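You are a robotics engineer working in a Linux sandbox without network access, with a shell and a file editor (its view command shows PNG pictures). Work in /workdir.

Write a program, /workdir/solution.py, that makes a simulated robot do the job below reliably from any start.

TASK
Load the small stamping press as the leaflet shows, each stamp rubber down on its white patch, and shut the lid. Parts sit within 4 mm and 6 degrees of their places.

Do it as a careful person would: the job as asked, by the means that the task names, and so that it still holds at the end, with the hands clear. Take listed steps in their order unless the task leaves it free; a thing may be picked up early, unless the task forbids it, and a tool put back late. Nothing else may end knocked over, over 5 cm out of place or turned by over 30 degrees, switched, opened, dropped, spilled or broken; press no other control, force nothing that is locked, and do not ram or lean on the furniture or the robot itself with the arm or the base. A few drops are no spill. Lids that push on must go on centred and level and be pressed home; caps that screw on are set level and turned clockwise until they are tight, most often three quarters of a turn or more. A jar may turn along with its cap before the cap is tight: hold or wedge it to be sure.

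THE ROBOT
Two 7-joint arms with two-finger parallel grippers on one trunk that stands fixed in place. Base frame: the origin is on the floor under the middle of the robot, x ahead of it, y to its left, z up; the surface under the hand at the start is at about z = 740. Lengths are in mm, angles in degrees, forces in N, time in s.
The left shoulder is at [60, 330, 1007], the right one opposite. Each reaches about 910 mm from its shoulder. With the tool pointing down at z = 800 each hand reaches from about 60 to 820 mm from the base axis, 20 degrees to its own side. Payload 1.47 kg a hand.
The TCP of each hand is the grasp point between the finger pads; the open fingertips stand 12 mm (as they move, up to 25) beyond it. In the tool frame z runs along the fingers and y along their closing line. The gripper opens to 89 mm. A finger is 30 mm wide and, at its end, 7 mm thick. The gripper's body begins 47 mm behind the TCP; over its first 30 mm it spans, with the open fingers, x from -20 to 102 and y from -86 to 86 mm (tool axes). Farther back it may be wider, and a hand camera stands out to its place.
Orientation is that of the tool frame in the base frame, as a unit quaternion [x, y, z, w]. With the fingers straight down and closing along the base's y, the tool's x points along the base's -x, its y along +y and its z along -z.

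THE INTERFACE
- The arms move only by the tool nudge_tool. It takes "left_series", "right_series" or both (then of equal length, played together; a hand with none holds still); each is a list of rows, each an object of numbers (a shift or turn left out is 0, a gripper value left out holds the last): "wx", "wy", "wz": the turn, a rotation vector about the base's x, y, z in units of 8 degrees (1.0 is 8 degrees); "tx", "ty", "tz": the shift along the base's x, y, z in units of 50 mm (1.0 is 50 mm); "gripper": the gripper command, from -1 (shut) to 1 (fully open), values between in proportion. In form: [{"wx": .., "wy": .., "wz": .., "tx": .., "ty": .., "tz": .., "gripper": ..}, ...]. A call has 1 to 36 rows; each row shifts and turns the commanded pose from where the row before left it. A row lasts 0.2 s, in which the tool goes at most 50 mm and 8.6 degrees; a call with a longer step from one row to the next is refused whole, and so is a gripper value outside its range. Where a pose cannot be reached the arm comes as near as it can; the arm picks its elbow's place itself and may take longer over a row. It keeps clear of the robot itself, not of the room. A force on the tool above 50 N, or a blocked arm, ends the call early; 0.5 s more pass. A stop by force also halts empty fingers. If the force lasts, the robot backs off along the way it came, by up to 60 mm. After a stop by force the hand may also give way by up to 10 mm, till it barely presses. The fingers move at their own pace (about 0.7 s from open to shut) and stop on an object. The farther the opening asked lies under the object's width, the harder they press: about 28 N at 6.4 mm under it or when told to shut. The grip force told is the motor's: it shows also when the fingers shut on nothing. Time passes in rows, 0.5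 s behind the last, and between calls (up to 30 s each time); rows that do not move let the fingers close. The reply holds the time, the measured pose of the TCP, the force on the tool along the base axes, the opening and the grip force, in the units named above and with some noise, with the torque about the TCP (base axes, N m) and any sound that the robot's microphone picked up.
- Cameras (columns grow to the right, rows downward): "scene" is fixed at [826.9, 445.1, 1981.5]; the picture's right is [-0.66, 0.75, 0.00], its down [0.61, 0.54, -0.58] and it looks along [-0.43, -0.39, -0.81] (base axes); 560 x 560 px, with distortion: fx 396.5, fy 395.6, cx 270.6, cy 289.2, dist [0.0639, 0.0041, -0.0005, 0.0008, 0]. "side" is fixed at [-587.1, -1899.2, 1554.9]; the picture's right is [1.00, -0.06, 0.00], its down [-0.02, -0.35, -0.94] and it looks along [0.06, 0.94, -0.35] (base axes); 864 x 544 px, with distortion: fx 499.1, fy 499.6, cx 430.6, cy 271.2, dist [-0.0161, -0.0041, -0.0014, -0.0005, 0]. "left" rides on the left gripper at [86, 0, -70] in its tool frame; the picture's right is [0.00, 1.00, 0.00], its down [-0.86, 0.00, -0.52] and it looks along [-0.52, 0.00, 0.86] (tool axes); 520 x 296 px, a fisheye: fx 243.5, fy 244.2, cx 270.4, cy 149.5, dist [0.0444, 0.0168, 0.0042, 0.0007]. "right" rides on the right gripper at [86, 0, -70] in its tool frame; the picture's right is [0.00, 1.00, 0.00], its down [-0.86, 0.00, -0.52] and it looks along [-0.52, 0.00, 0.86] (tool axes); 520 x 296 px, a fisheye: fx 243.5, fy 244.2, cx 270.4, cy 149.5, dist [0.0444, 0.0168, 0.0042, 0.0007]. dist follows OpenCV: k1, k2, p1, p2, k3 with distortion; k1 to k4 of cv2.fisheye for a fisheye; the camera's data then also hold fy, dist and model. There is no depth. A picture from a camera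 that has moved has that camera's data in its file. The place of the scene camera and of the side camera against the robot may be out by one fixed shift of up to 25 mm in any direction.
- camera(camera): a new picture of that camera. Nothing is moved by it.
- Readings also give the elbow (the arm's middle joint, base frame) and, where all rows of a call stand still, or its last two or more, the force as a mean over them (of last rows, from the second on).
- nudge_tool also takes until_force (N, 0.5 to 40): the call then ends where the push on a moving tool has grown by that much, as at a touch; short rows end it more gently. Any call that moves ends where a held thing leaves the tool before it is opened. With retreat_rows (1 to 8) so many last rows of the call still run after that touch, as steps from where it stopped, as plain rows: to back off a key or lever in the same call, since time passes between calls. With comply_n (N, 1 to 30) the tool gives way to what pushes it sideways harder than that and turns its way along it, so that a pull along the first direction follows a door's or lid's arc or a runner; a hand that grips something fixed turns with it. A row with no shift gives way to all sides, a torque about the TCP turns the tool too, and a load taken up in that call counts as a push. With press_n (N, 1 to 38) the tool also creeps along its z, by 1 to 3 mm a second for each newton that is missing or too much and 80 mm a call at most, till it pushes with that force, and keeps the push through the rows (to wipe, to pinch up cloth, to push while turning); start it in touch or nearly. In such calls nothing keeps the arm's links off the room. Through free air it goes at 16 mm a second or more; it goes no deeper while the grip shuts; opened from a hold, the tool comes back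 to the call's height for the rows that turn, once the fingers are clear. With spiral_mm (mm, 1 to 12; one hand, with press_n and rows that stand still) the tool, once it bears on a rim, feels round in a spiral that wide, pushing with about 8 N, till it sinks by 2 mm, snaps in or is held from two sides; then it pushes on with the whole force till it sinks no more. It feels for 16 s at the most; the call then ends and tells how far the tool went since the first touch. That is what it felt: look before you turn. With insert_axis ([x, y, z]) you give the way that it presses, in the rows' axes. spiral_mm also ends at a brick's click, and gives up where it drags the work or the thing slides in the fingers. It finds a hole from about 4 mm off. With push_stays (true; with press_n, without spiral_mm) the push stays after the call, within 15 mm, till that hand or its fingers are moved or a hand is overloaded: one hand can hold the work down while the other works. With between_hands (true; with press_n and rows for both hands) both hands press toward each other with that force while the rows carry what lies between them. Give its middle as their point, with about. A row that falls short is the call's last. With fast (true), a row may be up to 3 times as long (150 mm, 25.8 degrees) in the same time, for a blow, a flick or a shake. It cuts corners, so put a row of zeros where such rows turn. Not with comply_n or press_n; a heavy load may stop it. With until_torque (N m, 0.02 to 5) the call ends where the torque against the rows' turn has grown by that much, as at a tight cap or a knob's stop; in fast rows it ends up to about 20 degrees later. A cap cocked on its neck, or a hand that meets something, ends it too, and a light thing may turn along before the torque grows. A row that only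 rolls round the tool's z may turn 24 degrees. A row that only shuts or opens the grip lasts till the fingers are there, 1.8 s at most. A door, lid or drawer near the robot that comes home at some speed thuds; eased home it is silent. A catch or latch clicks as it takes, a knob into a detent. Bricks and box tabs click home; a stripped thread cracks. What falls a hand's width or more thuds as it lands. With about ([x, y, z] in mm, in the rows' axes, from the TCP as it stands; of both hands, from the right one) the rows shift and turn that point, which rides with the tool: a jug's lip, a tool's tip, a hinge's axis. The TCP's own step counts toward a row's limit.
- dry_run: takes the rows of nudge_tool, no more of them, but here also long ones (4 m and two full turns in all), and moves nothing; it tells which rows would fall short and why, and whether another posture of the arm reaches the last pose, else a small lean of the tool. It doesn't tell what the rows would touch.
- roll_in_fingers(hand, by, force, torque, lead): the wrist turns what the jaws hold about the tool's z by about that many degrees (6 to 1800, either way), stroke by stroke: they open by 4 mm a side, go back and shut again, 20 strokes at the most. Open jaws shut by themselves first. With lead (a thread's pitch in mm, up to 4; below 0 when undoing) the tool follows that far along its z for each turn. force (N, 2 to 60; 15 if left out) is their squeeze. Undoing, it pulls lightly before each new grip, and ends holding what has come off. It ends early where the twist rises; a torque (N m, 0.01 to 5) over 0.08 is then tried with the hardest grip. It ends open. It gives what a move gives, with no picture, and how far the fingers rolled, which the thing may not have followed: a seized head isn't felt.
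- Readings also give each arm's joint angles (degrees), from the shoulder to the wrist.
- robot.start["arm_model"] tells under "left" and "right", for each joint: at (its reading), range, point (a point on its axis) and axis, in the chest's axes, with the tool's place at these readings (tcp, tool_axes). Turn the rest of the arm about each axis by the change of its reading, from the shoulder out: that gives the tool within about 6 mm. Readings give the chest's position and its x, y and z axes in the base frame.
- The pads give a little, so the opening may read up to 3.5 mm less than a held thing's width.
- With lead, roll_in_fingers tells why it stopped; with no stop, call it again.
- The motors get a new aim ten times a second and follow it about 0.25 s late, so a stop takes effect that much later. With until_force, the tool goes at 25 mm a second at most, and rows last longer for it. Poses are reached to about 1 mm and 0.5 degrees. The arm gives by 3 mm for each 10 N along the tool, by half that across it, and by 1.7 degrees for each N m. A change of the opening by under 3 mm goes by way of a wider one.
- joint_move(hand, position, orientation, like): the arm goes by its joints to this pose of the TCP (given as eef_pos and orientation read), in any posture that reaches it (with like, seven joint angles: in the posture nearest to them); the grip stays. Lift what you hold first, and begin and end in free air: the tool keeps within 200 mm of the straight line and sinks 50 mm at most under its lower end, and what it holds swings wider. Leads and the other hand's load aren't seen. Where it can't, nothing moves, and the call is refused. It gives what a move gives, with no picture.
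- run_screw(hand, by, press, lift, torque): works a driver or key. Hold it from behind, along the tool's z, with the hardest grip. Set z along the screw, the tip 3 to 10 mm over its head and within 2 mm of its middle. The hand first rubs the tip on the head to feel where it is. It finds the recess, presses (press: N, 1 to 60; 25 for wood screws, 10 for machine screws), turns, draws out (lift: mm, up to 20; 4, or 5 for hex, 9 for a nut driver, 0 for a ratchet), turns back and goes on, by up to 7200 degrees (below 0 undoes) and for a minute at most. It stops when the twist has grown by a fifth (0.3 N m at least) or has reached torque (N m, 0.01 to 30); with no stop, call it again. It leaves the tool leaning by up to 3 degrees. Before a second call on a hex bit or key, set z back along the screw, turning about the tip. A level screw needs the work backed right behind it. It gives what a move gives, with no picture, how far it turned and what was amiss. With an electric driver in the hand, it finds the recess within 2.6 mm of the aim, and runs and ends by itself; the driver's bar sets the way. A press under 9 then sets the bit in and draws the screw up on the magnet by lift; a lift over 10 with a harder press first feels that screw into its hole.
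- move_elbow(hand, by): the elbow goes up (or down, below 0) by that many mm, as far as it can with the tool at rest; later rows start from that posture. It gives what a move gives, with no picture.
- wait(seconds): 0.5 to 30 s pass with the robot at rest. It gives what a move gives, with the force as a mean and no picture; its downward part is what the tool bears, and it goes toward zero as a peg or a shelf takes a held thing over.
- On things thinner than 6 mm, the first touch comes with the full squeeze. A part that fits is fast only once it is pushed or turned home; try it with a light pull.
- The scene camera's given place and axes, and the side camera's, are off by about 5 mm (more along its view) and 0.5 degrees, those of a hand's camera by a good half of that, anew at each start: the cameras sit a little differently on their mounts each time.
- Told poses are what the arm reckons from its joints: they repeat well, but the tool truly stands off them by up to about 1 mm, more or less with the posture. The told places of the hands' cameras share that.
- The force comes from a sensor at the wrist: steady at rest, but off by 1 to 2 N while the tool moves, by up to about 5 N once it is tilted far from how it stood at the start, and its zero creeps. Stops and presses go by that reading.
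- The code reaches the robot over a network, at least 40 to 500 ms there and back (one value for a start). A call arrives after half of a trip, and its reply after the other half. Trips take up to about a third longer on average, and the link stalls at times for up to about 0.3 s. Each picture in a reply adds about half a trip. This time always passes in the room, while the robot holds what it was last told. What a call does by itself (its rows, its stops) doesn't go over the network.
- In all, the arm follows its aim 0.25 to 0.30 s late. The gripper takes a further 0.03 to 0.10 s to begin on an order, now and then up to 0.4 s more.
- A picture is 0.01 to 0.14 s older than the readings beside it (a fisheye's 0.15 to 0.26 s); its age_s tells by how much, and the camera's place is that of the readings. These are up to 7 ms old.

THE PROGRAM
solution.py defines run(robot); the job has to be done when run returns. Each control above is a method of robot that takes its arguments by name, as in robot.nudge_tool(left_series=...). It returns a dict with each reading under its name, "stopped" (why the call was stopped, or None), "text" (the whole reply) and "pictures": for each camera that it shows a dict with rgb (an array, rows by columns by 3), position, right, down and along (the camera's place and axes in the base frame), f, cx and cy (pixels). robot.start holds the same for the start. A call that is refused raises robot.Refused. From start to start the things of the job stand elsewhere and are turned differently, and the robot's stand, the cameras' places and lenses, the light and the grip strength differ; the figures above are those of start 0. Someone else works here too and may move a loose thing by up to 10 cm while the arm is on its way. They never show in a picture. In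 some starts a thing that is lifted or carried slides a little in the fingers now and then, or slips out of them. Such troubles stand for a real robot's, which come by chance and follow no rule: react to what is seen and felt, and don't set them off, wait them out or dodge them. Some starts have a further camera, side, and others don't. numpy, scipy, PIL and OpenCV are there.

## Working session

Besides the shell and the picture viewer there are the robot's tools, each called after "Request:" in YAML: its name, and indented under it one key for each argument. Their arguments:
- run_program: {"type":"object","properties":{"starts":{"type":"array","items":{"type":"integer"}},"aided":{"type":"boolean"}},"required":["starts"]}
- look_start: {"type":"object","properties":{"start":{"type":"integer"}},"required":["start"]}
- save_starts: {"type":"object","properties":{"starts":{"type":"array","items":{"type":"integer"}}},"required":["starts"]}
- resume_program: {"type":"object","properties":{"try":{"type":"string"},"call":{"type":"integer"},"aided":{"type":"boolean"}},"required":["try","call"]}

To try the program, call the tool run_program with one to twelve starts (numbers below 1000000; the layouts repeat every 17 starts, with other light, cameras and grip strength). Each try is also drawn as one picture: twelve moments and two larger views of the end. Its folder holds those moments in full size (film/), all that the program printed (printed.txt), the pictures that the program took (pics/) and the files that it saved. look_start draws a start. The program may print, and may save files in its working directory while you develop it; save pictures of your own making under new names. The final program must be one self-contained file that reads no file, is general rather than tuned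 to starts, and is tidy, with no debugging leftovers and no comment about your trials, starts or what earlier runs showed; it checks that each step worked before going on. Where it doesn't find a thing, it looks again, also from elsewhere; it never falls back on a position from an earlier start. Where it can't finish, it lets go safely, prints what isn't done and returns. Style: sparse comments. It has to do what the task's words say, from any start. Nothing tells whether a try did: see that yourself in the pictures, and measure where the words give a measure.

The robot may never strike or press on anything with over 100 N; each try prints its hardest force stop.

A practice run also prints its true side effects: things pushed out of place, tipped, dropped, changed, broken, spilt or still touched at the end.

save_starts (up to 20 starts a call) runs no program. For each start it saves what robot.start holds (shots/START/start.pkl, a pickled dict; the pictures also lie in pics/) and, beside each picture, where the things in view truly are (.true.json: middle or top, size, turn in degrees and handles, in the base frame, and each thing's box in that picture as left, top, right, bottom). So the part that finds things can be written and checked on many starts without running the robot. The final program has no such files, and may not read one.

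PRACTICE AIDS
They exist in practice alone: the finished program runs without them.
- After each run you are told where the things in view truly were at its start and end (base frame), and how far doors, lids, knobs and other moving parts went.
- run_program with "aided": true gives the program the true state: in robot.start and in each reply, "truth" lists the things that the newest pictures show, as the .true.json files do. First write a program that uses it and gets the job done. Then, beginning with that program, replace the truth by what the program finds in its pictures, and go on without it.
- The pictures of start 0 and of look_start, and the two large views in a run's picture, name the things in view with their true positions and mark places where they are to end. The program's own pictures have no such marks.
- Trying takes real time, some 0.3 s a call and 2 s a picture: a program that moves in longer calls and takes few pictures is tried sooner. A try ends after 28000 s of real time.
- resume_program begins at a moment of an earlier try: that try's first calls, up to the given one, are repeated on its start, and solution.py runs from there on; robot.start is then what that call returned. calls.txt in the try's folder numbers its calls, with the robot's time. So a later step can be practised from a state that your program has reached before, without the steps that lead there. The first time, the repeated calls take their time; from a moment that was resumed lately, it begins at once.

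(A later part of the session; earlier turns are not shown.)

```bash
cd /workdir && sed -n 1,560p solution.py
```

```text
"""Loads the small stamping press as its leaflet shows and shuts the lid.

Lengths are in mm and angles in degrees. The press frame has its origin in the middle of the well,
x toward the hinge and the red dot at (-x, -y); heights are always those of the base frame.
"""
import itertools
from contextlib import contextmanager, suppress
from dataclasses import dataclass
from functools import cache, cached_property

import cv2
import numpy as np
from scipy import ndimage
from scipy.optimize import least_squares
from scipy.spatial import ConvexHull
from scipy.spatial.transform import Rotation

X, Y, Z = np.eye(3)
DOWN = np.diag([-1.0, 1.0, -1.0])
TABLE = 740.0
CAMERA_AT, WRIST = np.array([86.0, 0.0, -70.0]), np.array([0.0, 0.0, -247.0])


class Trouble(Exception):
    """A step that could not be carried out."""


class Miss(Trouble):
    """A try that failed and may be repeated after a new look."""


# ---------------------------------------------------------------- geometry

def vec(*values):
    return np.array(values, float)


def unit(v):
    return np.asarray(v, float) / np.linalg.norm(v)


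def rot(axis, degrees):
    return cv2.Rodrigues(np.asarray(axis, float) * np.radians(degrees))[0]


def turn_of(R):
    return np.degrees(Rotation.from_matrix(R).as_rotvec())


def wrap(angle, period=360.0):
    return (angle + period / 2) % period - period / 2


def heading(v):
    return float(np.degrees(np.arctan2(v[1], v[0])))


def cos(degrees):
    return np.cos(np.radians(degrees))


def sin(degrees):
    return np.sin(np.radians(degrees))


@dataclass
class Pose:
    p: np.ndarray
    R: np.ndarray

    @staticmethod
    def flat(x, y, z=0.0, yaw=0.0):
        return Pose(vec(x, y, z), rot(Z, yaw))

    def __matmul__(self, other):
        if isinstance(other, Pose):
            return Pose(self.p + self.R @ other.p, self.R @ other.R)
        return np.asarray(other, float) @ self.R.T + self.p

    def __add__(self, shift):
        return Pose(self.p + shift, self.R)

    @property
    def inv(self):
        return Pose(-self.R.T @ self.p, self.R.T)

    @property
    def yaw(self):
        return heading(self.R[:, 0])

    def toward(self, other, share):
        turn = turn_of(other.R @ self.R.T)
        return Pose(self.p + share * (other.p - self.p), rot(turn, share) @ self.R)

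    def gap(self, other):
        """Horizontal distance and turn about the vertical from here to the other pose."""
        return float(np.linalg.norm((other.p - self.p)[:2])), float(wrap(other.yaw - self.yaw))


@dataclass
class Box:
    pose: Pose
    half: tuple

    def distance(self, points):
        d = np.abs(self.pose.inv @ points) - self.half
        return np.linalg.norm(np.maximum(d, 0), axis=-1) + np.minimum(d.max(-1), 0)

    def corners(self):
        return self.pose @ (np.array(list(itertools.product((-1, 1), repeat=3))) * self.half)

    @cached_property
    def top(self):
        return self.corners()[:, 2].max()


# ---------------------------------------------------------------- the arms

def tip_reach(opening):
    """How far the fingertips stand beyond the TCP."""
    return float(np.sqrt(55.0 ** 2 - (opening / 2 - 8.5) ** 2) - 29.5)


def hand_spheres(opening):
    knuckle = [(0, s * (44 + 0.38 * opening), -42 - 0.25 * opening, 10) for s in (-1, 1)]
    return np.array(knuckle + [(0, -25, -72, 30), (0, 25, -72, 30), (0, -14, -120, 38), (0, 14, -120, 38),
                               (-42, 0, -100, 24), (0, 0, -175, 46), (0, 0, -235, 50), (88, 0, -82, 22)], float)


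def finger_spheres(opening):
    return np.array([(x, s * (opening / 2 + 5), z, 9) for x in (-8, 8) for s in (-1, 1)
                     for z in (-12, tip_reach(opening) - 8)], float)


def rows_between(a, b, count):
    step = np.r_[(b.p - a.p) / 50, turn_of(b.R @ a.R.T) / 8] / count
    return [dict(zip(("tx", "ty", "tz", "wx", "wy", "wz"), step.tolist()))] * count


def emptied(reply):
    """Whether the call was stopped because something left the fingers, which may be told a call late."""
    return "left the tool" in (reply["stopped"] or "")


class Chain:
    """Kinematics of one arm."""

    def __init__(self, model, chest):
        self.at = np.array(model["at"])
        self.range = np.array(model["range"])
        self.points = chest @ np.array(model["point"])
        self.axes = np.array([unit(chest.R @ a) for a in model["axis"]])
        self.tool = chest @ Pose(np.array(model["tcp"]),
                                 Rotation.from_matrix(np.array(model["tool_axes"]).T).as_matrix())
        self.shoulder = self.points[0]

    def forward(self, q):
        R, t, points, axes = np.eye(3), np.zeros(3), np.empty((7, 3)), np.empty((7, 3))
        for i, turn in enumerate(self.axes * np.radians(q - self.at)[:, None]):
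            points[i], axes[i] = R @ self.points[i] + t, R @ self.axes[i]
            R = R @ cv2.Rodrigues(turn)[0]
            t = points[i] - R @ self.points[i]
        return Pose(t, R) @ self.tool, points, axes

    def inverse(self, goal, q, fixed=None):
        q = np.array(q, float)
        for _ in range(30):
            tool, points, axes = self.forward(q)
            error = np.r_[(goal.p - tool.p) / 300, cv2.Rodrigues(goal.R @ tool.R.T)[0].ravel()]
            if np.abs(error).max() < 2e-3:
                return q
            J = np.r_[np.cross(axes, tool.p - points).T / 300, axes.T]
            if fixed is not None:
                J[:, fixed] = 0
            error *= min(1.0, 0.5 / np.linalg.norm(error))
            q += np.degrees(J.T @ np.linalg.solve(J @ J.T + 2e-3 * np.eye(6), error))
        return None

    def postures(self, goal):
        """Joint angles that reach the goal, the elbow highest first."""
        wrist = goal @ WRIST - self.shoulder
        if np.linalg.norm(wrist) > 725:
            return
        sense = np.sign(self.axes[0, 2])
        q = vec(sense * heading(wrist), np.linalg.norm(wrist) / 7 - 58, 0, 195 - np.linalg.norm(wrist) / 5, 0, 70, 0)
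        tool, _, axes = self.forward(q)
        q[6] = turn_of(goal.R @ tool.R.T) @ axes[6]
        middle = self.inverse(goal, q, fixed=2)
        last = {s: q if middle is None else middle for s in (-1, 0, 1)}
        for swivel in (0, 20, -20, 40, -40, 60, -60, 80, -80):
            seed = last[np.sign(swivel)].copy()
            seed[0] -= (swivel - seed[2]) * cos(seed[1])
            seed[2] = swivel
            found = self.inverse(goal, seed, fixed=2)
            if found is not None:
                last[np.sign(swivel)] = found
                yield np.r_[found[:6], wrap(found[6])]

    def slack(self, q):
        """Degrees to the nearest joint limit or to the stretched elbow."""
        return float(min((q - self.range[:, 0]).min(), (self.range[:, 1] - q).min(), q[3] - 32))

    def spheres(self, q, hand):
        """The elbow's housing stands out along its axis, and the forearm's own axis passes the elbow by."""
        tool, points, axes = self.forward(q)
        shoulder, elbow, wrist = points[[0, 3, 5]]
        bend = wrist + 0.65 * axes[4] * ((elbow - wrist) @ axes[4])
        upper = [np.r_[shoulder + s * (elbow - shoulder), 72] for s in (0.3, 0.65, 1.0)]
        fore = [np.r_[elbow + s * (wrist - elbow), 62] for s in (0.25, 0.5, 0.75, 1.0)]
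        housing = [np.r_[middle + side * out * axes[3], radius] for side in (-1, 1)
                   for middle, out, radius in ((elbow, 52, 55), ((elbow + bend) / 2, 40, 50), (bend, 15, 48))]
        return np.r_[upper, fore, housing, np.c_[tool @ hand[:, :3], hand[:, 3]]]


class Arm:
    def __init__(self, robot, side, state, room):
        self.robot, self.side, self.state, self.room = robot, side, state, room
        chest = Pose(np.array(state["chest position"]), np.array(state["chest axes"]).T)
        self.chain = Chain(state["arm_model"][side], chest)
        self.aim = self.pose
        self.mount, self.gain = np.zeros(6), np.ones(3)
        self.other = None
        self.settled, self.parked, self.busy, self.loaded = True, False, False, False
        self.rest = Pose(vec(260, 390 if side == "left" else -390, 1080), rot(Z, 180) @ DOWN)
        self.rest_q = next(self.chain.postures(self.rest))

    def _read(self, name):
        return np.array(self.state[f"{self.side}_{name}"], float)

    @property
    def pose(self):
        return Pose(self._read("eef_pos"), Rotation.from_quat(self._read("orientation")).as_matrix())

    @property
    def q(self):
        return self._read("joint angles")

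    @property
    def force(self):
        return self._read("ft_force")

    @property
    def opening(self):
        return float(self._read("opening"))

    def _call(self, control, **arguments):
        reply = getattr(self.robot, control)(**arguments)
        self.state.update(reply)
        return reply

    # planning

    def body(self, q=None):
        return self.chain.spheres(self.q if q is None else q, hand_spheres(self.opening))

    def room_for(self, q, hand, beside):
        """The arm's distances from the spheres beside it, from the table and from each thing of the room."""
        own = self.chain.spheres(q, hand)
        apart = np.linalg.norm(own[:, None, :3] - beside[:, :3], axis=2) - own[:, 3:] - beside[:, 3]
        return vec(apart.min() - 10, (own[:, 2] - own[:, 3]).min() - TABLE,
                   *((box.distance(own[:, :3]) - own[:, 3]).min() for box in self.room.values() if box))

    def plan(self, poses, opening, beside=None):
        """The best first posture for following the poses, as (cost, first joint angles, last ones), or None."""
        if max(np.linalg.norm(pose @ WRIST - self.chain.shoulder) for pose in poses) > 725:
            return None
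        if beside is None:
            beside = self.other.body(None if self.other.busy else self.other.rest_q)
        path = [poses[0]]
        for a, b in zip(poses, poses[1:]):
            n = int(max(np.linalg.norm(b.p - a.p) / 80, np.linalg.norm(turn_of(b.R @ a.R.T)) / 40)) + 1
            path += [a.toward(b, (i + 1) / n) for i in range(n)]
        hand, best = hand_spheres(opening), None
        for box in filter(None, self.room.values()):
            spheres = np.r_[hand, finger_spheres(opening) - (0, 0, 0, 5)] if box.top > TABLE + 40 else hand
            if (box.distance(np.array([pose @ spheres[:, :3] for pose in path])) - spheres[:, 3]).min() < 5:
                return None
        for first in self.chain.postures(poses[0]):
            q, slack, room = first, 90.0, 90.0
            for pose in path:
                q = self.chain.inverse(pose, q)
                if q is None:
                    break
                slack, room = min(slack, self.chain.slack(q)), min(room, *self.room_for(q, hand, beside))
                if slack < 4 or room < 5:
                    break
            else:
                cost = abs(first[2]) / 40 + max(0, 22 - slack) / 5 + max(0, 25 - room) / 10
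                if best is None or cost < best[0]:
                    best = cost, first, q
            if best is not None and best[0] <= abs(first[2]) / 40 + 0.5:
                break
        return best

    def _way_is_free(self, way, hand):
        def lowest(q):
            spheres = self.chain.spheres(q, hand)
            return (spheres[:, 2] - spheres[:, 3]).min()

        beside, ends = self.other.body(), (way[0], way[-1])
        least = np.min([self.room_for(q, hand, beside) - 2 for q in ends], 0).clip(max=15)
        for a, b in zip(way, way[1:]):
            floor = min(TABLE + 45, lowest(a) - 2, lowest(b) - 2)
            for share in np.linspace(0, 1, int(np.abs(b - a).max() / 6) + 3)[1:]:
                q = a + share * (b - a)
                if lowest(q) < floor or (self.room_for(q, hand, beside) < least).any():
                    return False
        return True

    def _raised(self, q, rise):
        tool = self.chain.forward(q)[0]
        out = (tool.p - self.chain.shoulder) * (1, 1, 0)
        raised = self.chain.inverse(tool + (Z * rise - unit(out) * 0.6 * rise * (np.linalg.norm(out) > 480)), q)
        return raised if raised is not None and self.chain.slack(raised) > 1 else None

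    def _ways(self, q):
        """Lists of postures to pass through on the way to q, the simplest first."""
        for rises in sorted(itertools.product((0, 50, 120, 200), repeat=2), key=sum):
            vias = [self._raised(end, rise) for end, rise in zip((self.q, q), rises) if rise]
            if all(via is not None for via in vias):
                yield vias
        lifts = [via for via in (self._raised(end, 50) for end in (self.q, q)) if via is not None]
        noise = np.random.default_rng(0)
        for i in range(120):
            via = self.q + noise.uniform(0.2, 0.8) * (q - self.q) + noise.normal(0, 10 + i / 4, 7)
            if self.chain.slack(via) > 8:
                yield [via]
                yield lifts[:1] + [via] + lifts[1:]

    # moving

    def travel(self, goal, q, load=()):
        """Goes through free air to the goal, in the posture q. The load is given as spheres in the tool frame."""
        if goal is not self.rest and not self.other.busy:
            self.other.park()
        hand = np.vstack([hand_spheres(self.opening), finger_spheres(self.opening), *load])
        for vias in self._ways(q):
            if self._way_is_free([self.q] + vias + [q], hand):
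                try:
                    for via in vias:
                        self._joint_move(self.chain.forward(via)[0], via)
                    self._joint_move(goal, q)
                    return
                except self.robot.Refused:
                    continue
        raise Trouble(f"the {self.side} arm finds no free way")

    def park(self):
        if not self.parked:
            self.travel(self.rest, self.rest_q)
            self.parked = True

    def _joint_move(self, goal, q):
        for _ in range(2):
            reply = self._call("joint_move", hand=self.side, position=goal.p.tolist(),
                               orientation=Rotation.from_matrix(goal.R).as_quat().tolist(), like=q.tolist())
            if not emptied(reply):
                break
        self.aim, self.settled, self.parked = self.pose if reply["stopped"] else goal, False, False
        if reply["stopped"]:
            raise Trouble(f"the {self.side} arm was stopped on its way: {reply['stopped']}")

    def reach(self, *choices):
        """Goes to the first of the poses that can be reached and opens the fingers out of the camera's way."""
        for goal in choices:
            plan = self.plan([goal], 89)
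            if plan is not None:
                self.travel(goal, plan[1])
                if self.opening < 85:
                    self.grip(89)
                return True
        return False

    def follow(self, *poses, speed=150.0, guard=None):
        """Moves the tool straight through the poses. Returns why it was stopped, or None."""
        rows = []
        for a, b in zip((self.aim,) + poses, poses):
            count = max(np.linalg.norm(b.p - a.p) / (0.2 * speed), np.linalg.norm(turn_of(b.R @ a.R.T)) / 8)
            rows += rows_between(a, b, int(count) + 1)
        extra = {} if guard is None else {"until_force": guard}
        self.settled = self.parked = False
        for i in range(0, len(rows), 36):
            reply = self._call("nudge_tool", **{f"{self.side}_series": rows[i:i + 36]}, **extra)
            if reply["stopped"]:
                self.aim = self.pose
                if emptied(reply) and not self.loaded and len(poses) == 1:
                    return self.follow(*poses, speed=speed, guard=guard)
                return reply["stopped"]
        self.aim = poses[-1] if np.linalg.norm(poses[-1].p - self.pose.p) < 4 else self.pose
        return None

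    def wipe(self, goal, force):
        """Keeps pressing down with that force on the way to the goal."""
        count = min(int(np.abs(self.aim.gap(goal)).max() / 1.5) + 1, 24)
        rows = rows_between(self.aim, self.aim, 8) + rows_between(self.aim, goal, count) + rows_between(goal, goal, 4)
        self._call("nudge_tool", **{f"{self.side}_series": rows}, press_n=force, insert_axis=[0, 0, -1])
        self.aim = self.pose

    def trim(self, goal, within=0.5):
        """Takes out what the last move left over."""
        for _ in range(3):
            now = self.pose
            turn = goal.R @ now.R.T
            if np.linalg.norm(goal.p - now.p) < within and np.linalg.norm(turn_of(turn)) < 0.3:
                break
            self.follow(Pose(self.aim.p + 0.8 * (goal.p - now.p), rot(turn_of(turn), 0.8) @ self.aim.R), speed=30)
            self.aim = goal

    def touch(self, shift, speed=6.0, force=2.0):
        """Feels its way along the shift. Returns how far it got before a touch, or None."""
        start = self.aim
        return (self.pose.p - start.p) @ unit(shift) if self.follow(start + shift, speed=speed, guard=force) else None

    def grip(self, opening):
        self._call("nudge_tool", **{f"{self.side}_series": [{"gripper": float(np.clip(opening / 44.5 - 1, -1, 1))}]})
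        return self.opening

    def let_go(self):
        """Sets down whatever is held and rises."""
        if self.loaded:
            self.touch(Z * (TABLE - self.aim.p[2]), speed=25, force=3)
            self.grip(self.opening + 8)
        self.loaded = self.busy = False
        if self.aim.p[2] < TABLE + 150:
            self.follow(self.aim + Z * 60, speed=25, guard=8)

    def look(self):
        if not self.settled:
            self._call("wait", seconds=0.5)
            self.settled = True
        picture = self._call("camera", camera=self.side)["pictures"][self.side]
        return View(picture, self, self.pose, self.opening)


# ---------------------------------------------------------------- pictures

class View:
    """One picture of a hand camera, placed with the arm's measured camera mount."""

    def __init__(self, picture, arm, tool, opening):
        self.rgb = np.ascontiguousarray(picture["rgb"]).astype(np.float32)
        self.arm, self.tool, self.opening = arm, tool, opening
        axes = np.array([picture["right"], picture["down"], picture["along"]], float).T
        self.told = Pose(tool @ CAMERA_AT, Rotation.from_matrix(axes).as_matrix())
        self.focal = vec(picture["f"], picture.get("fy", picture["f"]))
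        self.centre = vec(picture["cx"], picture["cy"])
        self.dist = np.array(picture["dist"], float)

    def camera(self, mount=None):
        mount = self.arm.mount if mount is None else mount
        return self.told @ Pose(mount[:3], rot(mount[3:], 1))

    def project(self, points, mount=None):
        q = self.camera(mount).inv @ points
        r = np.hypot(q[..., 0], q[..., 1]) + 1e-9
        t = np.minimum(np.arctan2(r, q[..., 2]), 1.5)
        return q[..., :2] * (t * np.polyval(np.r_[self.dist[::-1], 1], t * t) / r)[..., None] * self.focal + self.centre

    def ray(self, pixels):
        flat = (np.asarray(pixels, float) - self.centre) / self.focal
        t = r = np.linalg.norm(flat, axis=-1, keepdims=True) + 1e-9
        for _ in range(8):
            t = r / np.polyval(np.r_[self.dist[::-1], 1], t * t)
        return np.concatenate([flat / r * np.sin(t), np.cos(t)], -1) @ self.camera().R.T

    def onto(self, pixels, height):
        rays, eye = self.ray(pixels), self.camera().p
        return eye + rays * (height - eye[2]) / np.minimum(rays[..., 2:], -1e-3)

    @cached_property
    def clear(self):
        """1 where the picture is not hidden by the hand's own fingers."""
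        mask = np.ones(self.rgb.shape[:2], np.uint8)
        inner, tip = self.opening / 2 - 0.5, tip_reach(self.opening) + 1
        for sign in (-1, 1):
            for width, near, far in ((9, tip - 14, tip), (16, tip - 44, tip - 11), (22, tip - 75, tip - 44)):
                grid = np.mgrid[-16:16:3j, inner:inner + width:3j, near:far:4j].reshape(3, -1).T * (1, sign, 1)
                cv2.fillConvexPoly(mask, cv2.convexHull(np.int32(self.project(self.tool @ grid))), 0)
        return cv2.erode(mask, np.ones((3, 3)), borderValue=0).astype(np.float32)

    @cached_property
    def logs(self):
        """Logarithms of the colours, without the camera's cast."""
        return np.log(cv2.GaussianBlur(self.rgb, (0, 0), 0.6) * self.arm.gain + 12).astype(np.float32)

    @cached_property
    def hue(self):
        """Red over green and blue over green."""
        return self.logs[..., ::2] - self.logs[..., 1:2]

    def read(self, pixels, image):
        """The image's values at the pixels, and which of them can be seen."""
        shape, n = pixels.shape[:-1], pixels.size // 2
        at = np.pad(pixels.reshape(-1, 2), ((0, 1024 - n % 1024), (0, 0))).reshape(-1, 1024, 2).astype(np.float32)
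        values, clear = (cv2.remap(layer, at, None, cv2.INTER_LINEAR).reshape(-1, *layer.shape[2:])[:n]
                         for layer in (image, self.clear))
        return values.reshape(shape + image.shape[2:]), clear.reshape(shape) > 0.99

    def sample(self, points, image):
        return self.read(self.project(points), image)


def ramp(value, low, high):
    return np.clip((value - low) / (high - low), 0, 1).astype(np.float32)


def wooden(view):
    return (np.abs(view.hue - (0.18, -0.29)) < (0.1, 0.14)).all(-1).astype(np.float32)


def grey(view):
    return ramp(np.linalg.norm(view.hue - (0.01, -0.04), axis=-1), 0.2, 0.12)


def teal(view):
    return ramp(view.hue[..., 1] - 0.35 * view.hue[..., 0], 0.03, 0.2) * ramp(view.hue[..., 0], -0.1, -0.3)


def red(view):
    return ramp(view.hue[..., 0], 0.3, 0.6) * ramp(view.hue[..., 1], -0.4, -0.25)


def lilac(view):
    return ramp(view.hue.min(-1), 0.0, 0.1)


def plane(middle, half, step, height):
    """A level grid of points; x runs along the columns and y along the rows."""
    xs, ys = (middle[i] + np.arange(-half[i], half[i] + step / 2, step) for i in (0, 1))
    return np.stack(np.broadcast_arrays(xs, ys[:, None], float(height)), -1)


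def blobs(mask):
    labels = ndimage.label(mask)[0]
    return [np.argwhere(labels[box] == i + 1) + (box[0].start, box[1].start)
            for i, box in enumerate(ndimage.find_objects(labels))]


def measure_cast(view):
    """Channel gains that give the table its usual colour."""
    colours, seen = view.sample(plane((520, 0), (280, 550), 8, TABLE), view.rgb)
    r, g, b = colours[seen].T
    wood = np.median(colours[seen][(r > 1.06 * g) & (g > 1.15 * b) & (g > 40)], axis=0)
    return vec(1.21, 1, 0.725) * wood[1] / wood


def nudged(pose, change):
    return pose @ Pose(change[:3], rot(change[3:6], 1))


def line(a, b, outward, spacing):
    """Points along an edge, each with the edge's direction and the way out of the body."""
    a, b = np.asarray(a, float), np.asarray(b, float)
    n = max(3, int(np.linalg.norm(b - a) / spacing))
    points = a + np.outer((np.arange(n) + 1) / (n + 1), b - a)
    return np.stack(np.broadcast_arrays(points, unit(b - a), unit(outward)), 1)


def outline(half, eye, spacing, middle=(0, 0, 0), without=None):
    """Edges around those faces of a box that the eye sees, less the face whose normal is `without`."""
```

```bash
cd /workdir && sed -n 561,1120p solution.py
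```

```text
    half, eye = np.asarray(half, float), eye - middle
    faces = [s * axis for axis in (X, Y, Z) for s in (-1, 1)]
    shown = [eye @ f > np.abs(f) @ half and not np.array_equal(f, without) for f in faces]
    edges = [np.zeros((0, 3, 3))]
    for (f, f_shown), (g, g_shown) in itertools.permutations(zip(faces, shown), 2):
        if f_shown and not g_shown and f @ g == 0:
            centre, run = middle + (f + g) * half, np.cross(f, g) * half
            edges.append(line(centre - run, centre + run, g, spacing))
    return np.concatenate(edges)


def find_edges(view, pose, edges, image, reach, least):
    """Looks across each edge for the step in the image: a fall on the way out, or any change of a colour image.
    Returns the edge points that have one, the pixels found and the picture's normals there."""
    at = view.project(pose @ edges[:, 0])
    along, out = (view.project(pose @ (edges[:, 0] + 0.5 * edges[:, i])) - at for i in (1, 2))
    along /= np.linalg.norm(along, axis=1, keepdims=True) + 1e-9
    normal = along[:, ::-1] * (1, -1)
    normal *= np.where((normal * out).sum(1) < 0, -1, 1)[:, None]
    offsets = np.arange(-reach - 1.5, reach + 1.6, 0.5)
    pixels = (at[:, None, None] + offsets[:, None, None] * normal[:, None, None]
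              + np.arange(-1.5, 2)[:, None] * along[:, None, None])
    values, seen = view.read(pixels, image)
    profile = values.mean(2)
    step = profile[:, :-4] - profile[:, 4:]
    step, offsets = np.linalg.norm(step, axis=2) if step.ndim == 3 else step, offsets[2:-2]
    peak = (step[:, 1:-1] >= step[:, :-2]) & (step[:, 1:-1] > step[:, 2:])
    liking = np.where(peak, step[:, 1:-1], 0) * np.exp(-0.7 * (offsets[1:-1] / reach) ** 2)
    rows, k = np.arange(len(at)), liking.argmax(1) + 1
    before, top, after = (step[rows, k + i] for i in (-1, 0, 1))
    offset = offsets[k] + 0.25 * (before - after) / np.minimum(before - 2 * top + after, -1e-6)
    visible = seen.all((1, 2))
    good = visible & (top > least) & (liking.max(1) > 0)
    return edges[good, 0], (at + offset[:, None] * normal)[good], normal[good], visible.sum()


def fit_marks(views, pose, marks, freedom, reaches, calibrate=False):
    """Moves the pose until the marks found in the views meet their points. `marks(view, pose, reach)` gives
    results as of find_edges. Returns the pose and the share of the visible marks that agree with it."""
    arm, start, change = views[0].arm, pose, np.zeros(6)
    spread = np.r_[np.maximum(freedom, 1e-3), [2, 2, 3.5, 0.3, 0.3, 0.3] if calibrate else []]
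    for reach in reaches:
        found = [(view, *result) for view in views for result in marks(view, pose, reach)]

        def misses(x):
            moved, mount = nudged(start, x), x[6:] if calibrate else None
            return np.concatenate([((view.project(moved @ points, mount) - pixels) * normals).sum(1)
                                   for view, points, pixels, normals, _ in found])

        def residuals(scaled):
            miss = misses(scaled * spread) / max(0.5, reach / 4)
            return np.r_[np.sign(miss) * np.sqrt(np.log1p(miss ** 2)), scaled]

        x = np.r_[change, arm.mount if calibrate else []]
        x = least_squares(residuals, x / spread, max_nfev=12).x * spread
        change, pose = x[:6], nudged(start, x)
        if calibrate:
            arm.mount = x[6:]
    return pose, (np.abs(misses(x)) < 1.2).sum() / max(12, sum(f[-1] for f in found))


# ---------------------------------------------------------------- finding the press

FRAME, WELL, RIM, FLOOR = vec(91, 115), vec(75, 99), 758.0, 744.0
DOT = vec(-83, -107, RIM)


def spot_dot(view, pose, reach):
    patch = pose @ plane(DOT, (7 + reach, 7 + reach), 0.5, RIM)
    weight, seen = view.sample(patch, red(view))
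    if not seen.all() or not 25 < weight.sum() / 4 < 160:
        return np.zeros((0, 3)), np.zeros((0, 2)), np.zeros((0, 2)), 0
    middle = view.project((patch * weight[..., None]).sum((0, 1)) / weight.sum())
    return np.tile(DOT, (12, 1)), np.tile(middle, (12, 1)), np.tile(np.eye(2), (6, 1)), 12


def press_marks(view, pose, reach):
    eye = pose.inv @ view.camera().p
    outer = outline((*FRAME, 8.5), eye, 8, Z * (RIM - 8.5))
    outer = outer[outer[:, 0, 0] < FRAME[0] - 1]
    if reach > 4:
        return [find_edges(view, pose, outer, grey(view), reach, 0.3), spot_dot(view, pose, reach)]
    inner, well = [np.zeros((0, 3, 3))], np.r_[WELL, 0]
    for side in (X, -X, Y, -Y):
        if (side * well - eye) @ side > 0.25 * (eye[2] - RIM):
            middle, run = side * well + Z * RIM, np.cross(Z, side) * well
            inner.append(line(middle - run, middle + run, -side, 8))
    return [find_edges(view, pose, outer, view.rgb, reach, 14), spot_dot(view, pose, reach),
            find_edges(view, pose, np.concatenate(inner), view.rgb.mean(2), reach, 6)]


def find_press(views):
    """Tries a dark frame in every direction around each red dot."""
    rim, around = (np.concatenate([line((*a, RIM), (*b, RIM), Z, 12)[:, 0] for a, b in zip(c, np.roll(c, 1, 0))])
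                   for c in ((FRAME + margin) * [(1, 1), (1, -1), (-1, -1), (-1, 1)] for margin in (-7, 14)))
    turns = np.array([rot(Z, yaw) for yaw in range(0, 360, 2)])
    greys, best = [grey(view) * (view.logs.mean(2) < np.percentile(view.logs, 70)) for view in views], (0.5, None)
    for view in views:
        for blob in blobs(red(view) * view.clear > 0.3):
            dot = view.onto(blob.mean(0)[::-1], RIM)
            if not 3 <= len(blob) < 400 or not 150 < dot[0] < 1000 or abs(dot[1]) > 700:
                continue
            shares = []
            for ring in (rim, around):
                points = dot + (ring - DOT) @ turns.transpose(0, 2, 1)
                values, seen = np.array([v.sample(points, g) for v, g in zip(views, greys)]).swapaxes(0, 1)
                shares.append((values * seen).sum((0, 2)) / np.maximum(seen.sum((0, 2)), 0.7 * len(ring)))
            score = shares[0] - shares[1]
            if score.max() > best[0]:
                R = turns[score.argmax()]
                best = score.max(), Pose(dot - R @ DOT, R)
    return best[1]


# ---------------------------------------------------------------- finding the sheets in their holder

SLOT = 746.0


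@dataclass(frozen=True)
class Sheet:
    """Its frame lies as the press's will: z is the face that ends up, and x points up while it stands in the holder."""
    name: str
    half: tuple
    slot: float
    rest: float
    face: callable
    back: callable


def black(view):
    return ramp(view.logs.mean(2) - np.percentile(view.logs, 70), -0.7, -1.0)


def lit_grey(view):
    return grey(view) * (1 - black(view))


PAD = Sheet("the foam pad", (74, 98, 2), -40, FLOOR, black, black)
GRID = Sheet("the grid sheet", (74, 98, 1), 0, FLOOR + 4, lit_grey, black)
CARD = Sheet("the card", (57, 81, 0.5), 40, FLOOR + 5.5, lilac, grey)


def agreed_steps(maps, yaw, gain=1):
    """Steps from row to row that all level maps show when they are turned by the yaw."""
    steps, seen, turn = [], [], cv2.getRotationMatrix2D((len(maps[0]) // 2,) * 2, yaw, 1)
    for image in (cv2.warpAffine(m, turn, m.shape[:2]) for m in maps):
        change = np.linalg.norm(cv2.Sobel(cv2.blur(image[..., :3], (5, 1)), -1, 0, 1), axis=2)
        steps.append(cv2.dilate(np.tanh(gain * change), np.ones((3, 1))))
        seen.append(cv2.erode(image[..., 3], np.ones((5, 5))) > 0.99)
    return np.where(np.sum(seen, 0) >= 2, np.where(seen, steps, 1).min(0), 0.5).astype(np.float32)


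def upper_edges(views, near, height, length):
    """Straight edges of that length that the views agree on at that height, as poses with z across the edge."""
    step, half, found = 2.0, 150, []
    maps = [np.dstack(view.sample(plane(near, (half * step,) * 2, step, height), view.logs)).astype(np.float32)
            for view in views]
    for yaw in range(-51, 52, 3):
        kernel = np.r_[np.full(12, -0.5 / 24), np.full(int(length / step), step / length), np.full(12, -0.5 / 24)]
        score = cv2.GaussianBlur(cv2.filter2D(agreed_steps(maps, yaw), -1, kernel[None]), (0, 0), 1)
        for row, column in np.argwhere((score > 0.35) & (score == cv2.dilate(score, np.ones((11, 41))))):
            R = rot(Z, yaw)
            middle = np.r_[near[:2], height] + R @ vec(column - half, row - half, 0) * step
            found.append((score[row, column], Pose(middle, R @ np.c_[Z, X, Y])))
    return sorted(found, key=lambda f: -f[0])[:60]


def find_sheet(views, sheet, near):
    """Needs views of both its sides."""
    half = np.array(sheet.half, float)
    strip = plane((half[0] - 18, 0), (8, half[1] - 10), 4, 0)
    looks = [(view, sheet.face(view), sheet.back(view)) for view in views]

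    def likeness(pose):
        shares = {1: [0], -1: [0]}
        for view, face, back in looks:
            sight = unit(view.camera().p - pose @ (X * half[0])) @ pose.R[:, 2]
            values, seen = view.sample(pose @ strip, face if sight > 0 else back)
            if abs(sight) > 0.12 and seen.mean() > 0.4:
                shares[np.sign(sight)].append(values[seen].mean())
        return min(1.0, 2.5 * max(shares[1]), 2.5 * max(shares[-1])) * (max(shares[1]) + max(shares[-1]) + 2) / 4

    def marks(view, pose, reach):
        edges = outline(half, pose.inv @ view.camera().p, 5)
        return [find_edges(view, pose, edges[edges[:, 0, 0] > half[0] - 55], view.rgb, reach, 10)]

    poses = [(score, edge @ Pose(-X * half[0], rot(X, flip)))
             for score, edge in upper_edges(views, near, SLOT + 2 * half[0], 2 * half[1]) for flip in (0, 180)]
    score, pose = max(((score * likeness(pose), pose) for score, pose in poses), key=lambda f: f[0], default=(0, None))
    if score < 0.3:
        return None
    pose, share = fit_marks(views, pose, marks, (1, 10, 10, 4, 0.5, 0.5), (8, 4, 2, 2))
    return pose if share > 0.55 else None


def find_fallen(views, sheet, press):
    """A sheet that lies on the press, in the press's frame."""
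    def marks(view, pose, reach):
        return [find_edges(view, pose, edges, view.rgb, reach, 6)]

    step, half, found = 2.0, 130, []
    edges = outline((*sheet.half[:2], 0), 100 * Z, 5, sheet.half[2] * Z)
    points = press @ plane((0, 0), (half * step,) * 2, step, RIM)
    maps = [np.dstack(view.sample(points, view.logs)).astype(np.float32) for view in views]
    for yaw in range(-48, 49, 3):
        score = 0
        for axis in (0, 1):
            kernel = np.zeros([int(2 * sheet.half[i] / step) + 1 for i in (1 - axis, axis)], np.float32)
            kernel[[0, -1]] = 0.25 / kernel.shape[1]
            agreed = cv2.filter2D(agreed_steps(maps, yaw + 90 * axis, 3), -1, kernel)
            score = score + np.rot90(agreed, -axis)
        for row, column in np.argwhere((score > 0.35) & (score == cv2.dilate(score, np.ones((11, 11))))):
            middle = rot(Z, yaw) @ vec(column - half, row - half, 0) * step
            found.append((score[row, column], press @ Pose.flat(*middle[:2], RIM, yaw)))
    fits = [fit_marks(views, pose, marks, (10, 10, 6, 5, 5, 4), (8, 4, 2, 2))
            for _, pose in sorted(found, key=lambda f: -f[0])[:8]]
    pose, share = max(fits, key=lambda fit: fit[1], default=(None, 0))
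    return press.inv @ pose if share > 0.5 else None


# ---------------------------------------------------------------- finding the stamps and magnets

def ellipse(x, y, a, b, turn=0.0):
    t = np.arange(0, 360, 10)
    return np.c_[a * cos(t), b * sin(t)] @ rot(Z, turn)[:2, :2].T + (x, y)


def bar(x0, y0, x1, y1, width):
    side = unit((y0 - y1, x1 - x0)) * width / 2
    return np.array([(x0, y0) + side, (x1, y1) + side, (x1, y1) - side, (x0, y0) - side])


def mirrored(*points):
    return np.array(list(points) + [(-x, y) for x, y in reversed(points) if x], float)


def paint(shapes, half, fine):
    """Fills polygons given in mm into a mask laid out like plane((0, 0), half, 1 / fine)."""
    mask = np.zeros([int(2 * h * fine) + 1 for h in half[::-1]], np.uint8)
    for shape in shapes:
        cv2.fillPoly(mask, [np.int32((shape + half) * fine * 16)], 1, shift=4)
    return mask


def contour_edges(mask, half, fine, height, spacing):
    edges = []
    for contour in cv2.findContours(mask, cv2.RETR_LIST, cv2.CHAIN_APPROX_NONE)[0]:
        points = np.c_[contour[:, 0] / fine - half, np.full(len(contour), height)]
        ahead, behind = np.roll(points, -fine // 2, 0) - points, points - np.roll(points, fine // 2, 0)
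        for i in range(0, len(points), int(spacing * fine)):
            if len(points) > 2 * fine and unit(ahead[i]) @ unit(behind[i]) > 0.85:
                along = unit(ahead[i] + behind[i])
                edges.append((points[i], along, np.cross(Z, along)))
    return np.array(edges)


class Kind:
    """A small part. Its frame is in its middle, with its top at z = 4 and its picture upright along y."""
    least_match, least_fit, rolls, tip_gap = 0.55, 0.55, (0,), 2.0

    def __init__(self, name, shape, grips, symmetry):
        self.name, self.shape, self.grips, self.symmetry = name, np.asarray(shape, float), grips, symmetry
        self.half = (int(np.linalg.norm(self.shape, axis=1).max()) + 5,) * 2

    def spot(self, view, near, radius, close=False):
        """Matches the part's top in a level cut through `near`. Returns (score, pose) pairs, best first."""
        step = 1.25 if close else 1.75
        n, size = int(self.half[0] / step), int(radius / step)
        values, seen = view.sample(plane(near, ((n + size) * step,) * 2, step, near[2] + 4), self.features(view))
        values = values.reshape(*seen.shape, -1)
        if not seen.any():
            return []
        values = np.where(seen[..., None], values - values[seen].mean(0), 0).astype(np.float32)
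        squares, yaws, scores = (values ** 2).sum(2), np.arange(0, self.symmetry, 7.5), []
        for yaw in yaws:
            turn = cv2.getRotationMatrix2D((8 * self.half[0],) * 2, -yaw, 1 / (8 * step))
            turn[:, 2] += n - 8 * self.half[0]
            weight, *looks = (cv2.warpAffine(layer, turn, (2 * n + 1,) * 2) for layer in self.templates(close))
            weight /= weight.sum()
            mean = cv2.filter2D(values, -1, weight).reshape(values.shape)
            spread = np.maximum(cv2.filter2D(squares, -1, weight) - (mean ** 2).sum(2), 0)[n:-n, n:-n]
            scores.append(np.zeros_like(spread))
            for look in map(np.atleast_3d, looks):
                pattern = look - np.tensordot(weight, look, 2)
                power = np.tensordot(weight, pattern ** 2, 2).sum()
                match = cv2.matchTemplate(values, pattern * weight[..., None], cv2.TM_CCORR)
                scores[-1] = np.maximum(scores[-1], match / np.sqrt(power * (spread + 0.04 * power)))
        best, which = np.max(scores, 0), np.argmax(scores, 0)
        peaks = (best > self.least_match) & (best == ndimage.maximum_filter(best, int(11 / step) | 1))
        found = [(float(best[r, c]), Pose.flat(*(near + vec(c - size, r - size, 0) * step), yaws[which[r, c]]))
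                 for r, c in np.argwhere(peaks) if seen[r + n, c + n]]
        return sorted(found, key=lambda f: -f[0])

    def like(self, pose, other):
        """The pose that looks the same as `pose` and is turned least from `other`."""
        turn = wrap(other.yaw - pose.yaw)
        return pose @ Pose.flat(0, 0, 0, turn - wrap(turn, self.symmetry))

    @staticmethod
    def doubt(views, pose):
        return 0.0


class Stamp(Kind):
    def __init__(self, name, shape, grips, symmetry, colour, ink, white=()):
        super().__init__(f"the {name} stamp", shape, grips, symmetry)
        self.colour = vec(*colour)
        self.body = paint([self.shape], self.half, 8)
        self.ink = paint(ink, self.half, 8) & ~paint(white, self.half, 8)
        self.edges = [contour_edges(mask, self.half[0], 8, 4, 1.5) for mask in (self.body, self.ink)]
        self.patch = contour_edges(paint([1.06 * self.shape], self.half, 8), self.half[0], 8, -4, 2)

    @staticmethod
    def features(view):
        return np.dstack([view.logs.mean(2), 1.5 * view.hue])

    @cache
    def templates(self, close):
        """The weights, then the stamp's look on wood, on the green mat and, from close by, in a glare."""
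        layers = [cv2.dilate(self.body, cv2.getStructuringElement(cv2.MORPH_ELLIPSE, (25, 25)))]
        for ground, pale in [((150, 120, 90), 0), ((60, 80, 65), 0.3)] + [((150, 120, 90), 0.5)] * close:
            blank = np.where(self.body[..., None], vec(215, 212, 200), ground)
            rgb = np.where(self.ink[..., None], self.colour + pale * (blank - self.colour), blank)
            logs = np.log(cv2.GaussianBlur(rgb, (0, 0), 6.25 if close else 8.75) + 12)
            layers.append(np.dstack([logs.mean(2), 1.5 * (logs[..., ::2] - logs[..., 1:2])]))
        return [layer.astype(np.float32) for layer in layers]

    def marks(self, view, pose, reach):
        white = view.rgb.min(2)
        return [find_edges(view, pose, self.edges[0], white, reach, 8),
                find_edges(view, pose, self.edges[1], -white, reach, 8)]

    def patch_marks(self, view, pose, reach):
        """Edges that a glare has washed out count less."""
        *found, visible = find_edges(view, pose, self.patch, -view.hue.min(-1), reach, 0.03)
        around, seen = view.sample(pose @ (self.patch[:, 0] + 2 * self.patch[:, 2]), view.rgb.min(2))
        return [(*found, max(len(found[0]), visible - 0.7 * (around[seen] > 240).sum()))]


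class Magnet(Kind):
    least_match, rolls, tip_gap = 0.5, (0, 90, -90), 3.0

    @staticmethod
    def features(view):
        red, _, blue = np.moveaxis(view.rgb * view.arm.gain, 2, 0)
        return (np.maximum(blue - red, 0) / 60).astype(np.float32)

    def spot(self, view, near, radius, close=False):
        """A faint match, as at the edge of the green mat, counts less."""
        face, teal_face = plane((0, 0), (14, 2), 2, 4), self.features(view)
        found = [(score * float(ramp(view.sample(pose @ face, teal_face)[0].mean(), 0, 0.5)), pose)
                 for score, pose in super().spot(view, near, radius, close)]
        return sorted((f for f in found if f[0] > self.least_match), key=lambda f: -f[0])

    @cache
    def templates(self, close):
        body = paint([self.shape * (1, 0.75)], self.half, 8)
        weight = cv2.dilate(body, cv2.getStructuringElement(cv2.MORPH_ELLIPSE, (81, 81)))
        return weight.astype(np.float32), cv2.GaussianBlur(body.astype(np.float32), (0, 0), 12)

    def marks(self, view, pose, reach):
        """Only the teal face that points up shows clearly."""
        side = np.sign(pose.R[2, 1])
        edges = (outline((19.7, 5.75, 4), Z * 100, 1.5) if abs(pose.R[2, 1]) < 0.7
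                 else outline((19.7, 6, 2.3), Y * side * 100, 1.5, Z * 1.5))
        return [find_edges(view, pose, edges, self.features(view), reach, 0.1)]

    @staticmethod
    def doubt(views, pose):
        """How far the upright faces of a magnet on its side differ from teal top and bare metal underside."""
        total = 0.0
        for view in views:
            sight = unit(view.camera().p - pose.p) @ pose.R[:, 2]
            if abs(pose.R[2, 1]) > 0.7 and abs(sight) > 0.15:
                hue, _ = view.sample(pose @ plane((0, 0), (16, 2), 2, 4 * np.sign(sight)), view.hue)
                total += np.sign(sight) * (ramp(hue[..., 0], -0.3, 0.0).mean() - 0.5) * 0.2
        return total


def heart_shape():
    t = np.arange(0, 360, 6)
    return 0.69 * np.c_[16 * sin(t) ** 3, 13 * cos(t) - 5 * cos(2 * t) - 2 * cos(3 * t) - cos(4 * t)] + (0, 1.7)


def star_shape(*radii):
    t = 90 + np.arange(0, 360, 72 // len(radii))
    return np.c_[cos(t), sin(t)] * np.tile(radii, 5)[:, None]


def thank_you():
    stems = [(-27.2, -4.7, 3), (-22.5, -4.7, 4.7), (-18.6, -4.7, 1.4), (-15.8, -4.4, -1.6), (-12.2, -4.7, 1.2),
             (-8.4, -4.7, 1.9), (-4.5, -4.7, 1.4), (-0.8, -4.7, 4.7), (16.7, -3.6, 0.8), (20.3, -3.6, 0.8),
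             (23.7, -4.2, 1.9), (27.7, -4.7, 1.9)]
    strokes = [(-28.5, 1.4, -25, 1.4, 0.9), (-22, 1, -19, 1.4, 1), (-16, 1.3, -12.5, 1.5, 0.9),
               (-16, -1.4, -12, -1.1, 0.8), (-16, -4.4, -12, -4.2, 0.8), (-8, 1, -5, 1.4, 1), (0, -1.6, 3.5, 1.7, 0.9),
               (1.2, -1.2, 4, -4.7, 1.7), (9.6, 1.9, 12.3, -4.2, 1.7), (14.6, 1.9, 11, -6.8, 0.9),
               (17, 1.5, 20, 1.5, 0.9), (17, -4.3, 20, -4.3, 0.9), (24, -4.3, 27, -3.8, 1)]
    return [bar(x, low, x, high, 1.8) for x, low, high in stems] + [bar(*s) for s in strokes]


STAR = Stamp("star", star_shape(16), range(18, 180, 36), 72, (110, 55, 140), [star_shape(14.1, 6.3)])
BUTTERFLY = Stamp("butterfly", mirrored((16.9, 13), (17, 2), (11, -13)), (90,), 360, (55, 90, 165),
                  [ellipse(s * x, y, r, r) for s in (-1, 1) for x, y, r in ((7.4, 4.6, 6.8), (5.6, -4.9, 5.1))])
DAISY = Stamp("daisy", ellipse(0, 0, 20, 20), range(0, 180, 30), 45, (195, 120, 35),
              [ellipse(11.7 * cos(t), 11.7 * sin(t), 6.3, 4.2, t) for t in range(0, 360, 45)] + [ellipse(0, 0, 9, 9)],
              [np.r_[ellipse(0, 0, 5.6, 5.6)[[*range(36), 0]], ellipse(0, 0, 4.1, 4.1)[[*range(36), 0]]]])
GREETING = Stamp("greeting", mirrored((33, 9), (33, -9)), (90,), 360, (35, 35, 35), thank_you())
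LEAF = Stamp("leaf", mirrored((0, 20), (7, 12), (10, 0), (7, -12), (0, -20)), (14, 166), 180, (55, 115, 55),
             [ellipse(0, 0, 7.5, 17.4)], [bar(0, -18, 0, 18, 1), bar(-8, 0, 8, 0, 0.8)])
HEART = Stamp("heart", mirrored((8, 12.5), (13, 6.3), (10.7, -2.8), (0, -12.5)), (90,), 360, (185, 45, 75),
              [heart_shape()])
MAGNET = Magnet("a magnet", mirrored((20, 6), (20, -6)), (90, 0), 180)


def crossing(views, points):
    """Where the lines of sight to the points come nearest each other, and how near."""
    eyes = [view.camera().p for view in views]
    across = [np.eye(3) - np.outer(d, d) for d in (unit(point - eye) for point, eye in zip(points, eyes))]
    middle = np.linalg.solve(sum(across), sum(a @ eye for a, eye in zip(across, eyes)))
    return middle, 2 * np.linalg.norm(across[0] @ (middle - eyes[0]))


def locate(views, kind, guess, radius):
    """The part's full pose from two close views, or None."""
    pairs = []
    for (s, a), (t, b) in itertools.product(*(kind.spot(view, guess.p, radius, True)[:4] for view in views)):
        top, gap = crossing(views, [a.p + 4 * Z, b.p + 4 * Z])
        if gap < 7 and TABLE - 6 < top[2] < TABLE + 40 and abs(wrap(a.yaw - b.yaw, min(kind.symmetry, 180))) < 25:
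            pairs.append((s + t - np.linalg.norm(top - guess.p) / 100, Pose(top - 4 * Z, (a if s > t else b).R)))
    for _, pose in sorted(pairs, key=lambda f: -f[0])[:3]:
        starts = [pose @ Pose(np.zeros(3), rot(Z, turn)) for turn in ((0, 180) if kind is GREETING else (0,))]
        starts += [pose @ Pose(vec(0, np.sign(roll) * 1.5, -2), rot(X, roll)) for roll in kind.rolls if roll]
        freedom = 5, 5, 6, {MAGNET: 1, GREETING: 2.5}.get(kind, 10), 12, 10
        fits = [fit_marks(views, start, kind.marks, freedom, (8, 4, 2, 2)) for start in starts]
        pose, share = max(fits, key=lambda f: f[1] - kind.doubt(views, f[0]))
        if share > kind.least_fit:
            return kind.like(pose, guess), share
    return None


# ---------------------------------------------------------------- finding what is in the way

def fused(views, points, feature):
    """A feature's mean over the views that show each point; NaN where none does."""
    values, seen = np.array([view.sample(points, feature(view)) for view in views]).swapaxes(0, 1)
    return (values * seen).sum(0) / np.where(seen.any(0), seen.sum(0), np.nan)


def find_wall(views):
    """The wall stands at the table's left edge; the box begins a little before it."""
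    points = plane((380, 700), (140, 300), 5, TABLE)
    wood = np.nan_to_num(fused(views, points, wooden) - 0.4).mean(1)
    return Box(Pose.flat(500, points[np.cumsum(wood).argmax(), 0, 1] + 480, 1000), (2000, 500, 2000))


def find_leaflet(views):
    """The near sheet of the leaflet's tent leans away from a straight foot."""
    def white(view):
        return grey(view) * ramp(view.logs.mean(2) - np.percentile(view.logs, 70), -0.45, -0.2)

    def marks(view, pose, reach):
        edges = np.r_[line((0, -210, 0), (0, 210, 0), -X, 10),
                      *(line((0, s * 210, 0), (70, s * 210, 137), s * Y, 10) for s in (-1, 1))]
        return [find_edges(view, pose, edges, white(view), reach, 0.3)]

    points, kernel = plane((780, 0), (180, 500), 5, TABLE), np.zeros((101, 13), np.float32)
    kernel[8:-8, 6:], kernel[8:-8, :6], kernel[:5, 6:9], kernel[-5:, 6:9] = 1, -1, -2, -2
    paper = np.nan_to_num(fused(views, points, white) - 0.5).astype(np.float32)
    score = cv2.filter2D(paper, -1, kernel / np.abs(kernel).sum())
    if score.max() < 0.15:
        return None
    guess = Pose.flat(*points.reshape(-1, 3)[score.argmax()])
    foot, _ = fit_marks(views, guess, marks, (15, 15, 0, 0, 0, 3), (14, 8, 4))
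    return Box(foot @ Pose(np.zeros(3), rot(Y, 27)) @ Pose.flat(60, 0, 148), (60, 212, 152))


def fit_tray(views, guesses):
    """The tray's rim is lighter than what it holds."""
    def marks(view, pose, reach):
        return [find_edges(view, pose, outline((104, 61, 0), 100 * Z, 8, 16 * Z), -view.logs[..., 0], reach, 0.15)]

    pose, share = max((fit_marks(views, guess, marks, (15, 15, 0, 0, 0, 4), (8, 4, 2)) for guess in guesses),
                      key=lambda fit: fit[1])
    return Box(pose if share > 0.4 else guesses[0], (110, 67, 25))


def find_tray(views):
    """The tray of napkins that share the magnets' colour."""
    points = plane((600, 400), (350, 350), 4, 781)
    mask = cv2.morphologyEx(np.uint8(fused(views, points, teal) > 0.4), cv2.MORPH_OPEN, np.ones((3, 3)))
    patch = max(blobs(cv2.morphologyEx(mask, cv2.MORPH_CLOSE, np.ones((5, 5)))), key=len, default=[])
    if len(patch) < 250:
        return None
    middle, size, turn = cv2.minAreaRect(points[tuple(patch.T)][:, :2].astype(np.float32))
    napkins = Pose.flat(*middle, 765, turn + 90 * (size[1] > size[0]))
    return fit_tray(views, [napkins @ Pose.flat(x, y) for x in (0, -16, 16) for y in (0, -10, 10)])


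# ---------------------------------------------------------------- where the small parts go and how they are held

CARD_TOP, CORNERED = 750.3, Pose.flat(*(CARD.half[:2] - WELL))
HINGE, LID_TOP, OPEN, RAISED = vec(96, 0, 759), 766.0, 178.0, 45.0
TAB, TAB_HALF = vec(-194, 0, 2.8), (7, 24, 4)


@dataclass(eq=False)
class Place:
    """Where a part belongs, measured from the middle of the card."""
    kind: Kind
    pose: Pose


PLACES = [Place(kind, Pose.flat(x, y, CARD_TOP + (3 if kind is MAGNET else 4), yaw)) for kind, x, y, yaw in (
    (MAGNET, -26, 87, 0), (MAGNET, 29, 87, 0), (MAGNET, 63, 45, 90), (MAGNET, 63, -45, 90),
    (STAR, 31.3, 3.7, 0), (BUTTERFLY, 29.4, 55.3, -15), (DAISY, -21.8, 42.4, 0),
    (GREETING, 2.2, -58.3, 0), (LEAF, -35.2, -15.9, 20), (HEART, -0.9, -16.3, 0))]
KINDS = list(dict.fromkeys(place.kind for place in PLACES))


class Column:
    """The room in and under a convex body."""

    def __init__(self, corners):
        self.sides, self.top = ConvexHull(corners[:, :2]).equations, corners[:, 2].max()

    def beside(self, points):
        return (points[..., :2] @ self.sides[:, :2].T + self.sides[:, 2]).max(-1)

    def distance(self, points):
        return np.maximum(self.beside(points), points[..., 2] - self.top).min()


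@cache
def finger_points(opening):
    rings = [(x, y * thick, up) for up, thick in ((0, 7), (5, 7), (11, 13), (18, 13), (30, 16))
             for x in range(-15, 16, 3) for y in (0, 0.5, 1)]
    return np.array([(x, s * (opening / 2 + y), tip_reach(opening) - up) for x, y, up in rings for s in (-1, 1)])


def lowest_corner(R, opening):
    """The point between the fingertips' lowest corners, in the tool frame."""
    return np.r_[-np.sign(R[2, :2].round(1)) * (15, opening / 2 + 7), tip_reach(opening)]


@dataclass
class Grip:
    tool: Pose
    width: float
    cost: float


@dataclass(eq=False)
class Part:
    kind: Kind
    pose: Pose
    score: float = 1.0
    blocked: tuple = ()
    doubted: bool = False
```

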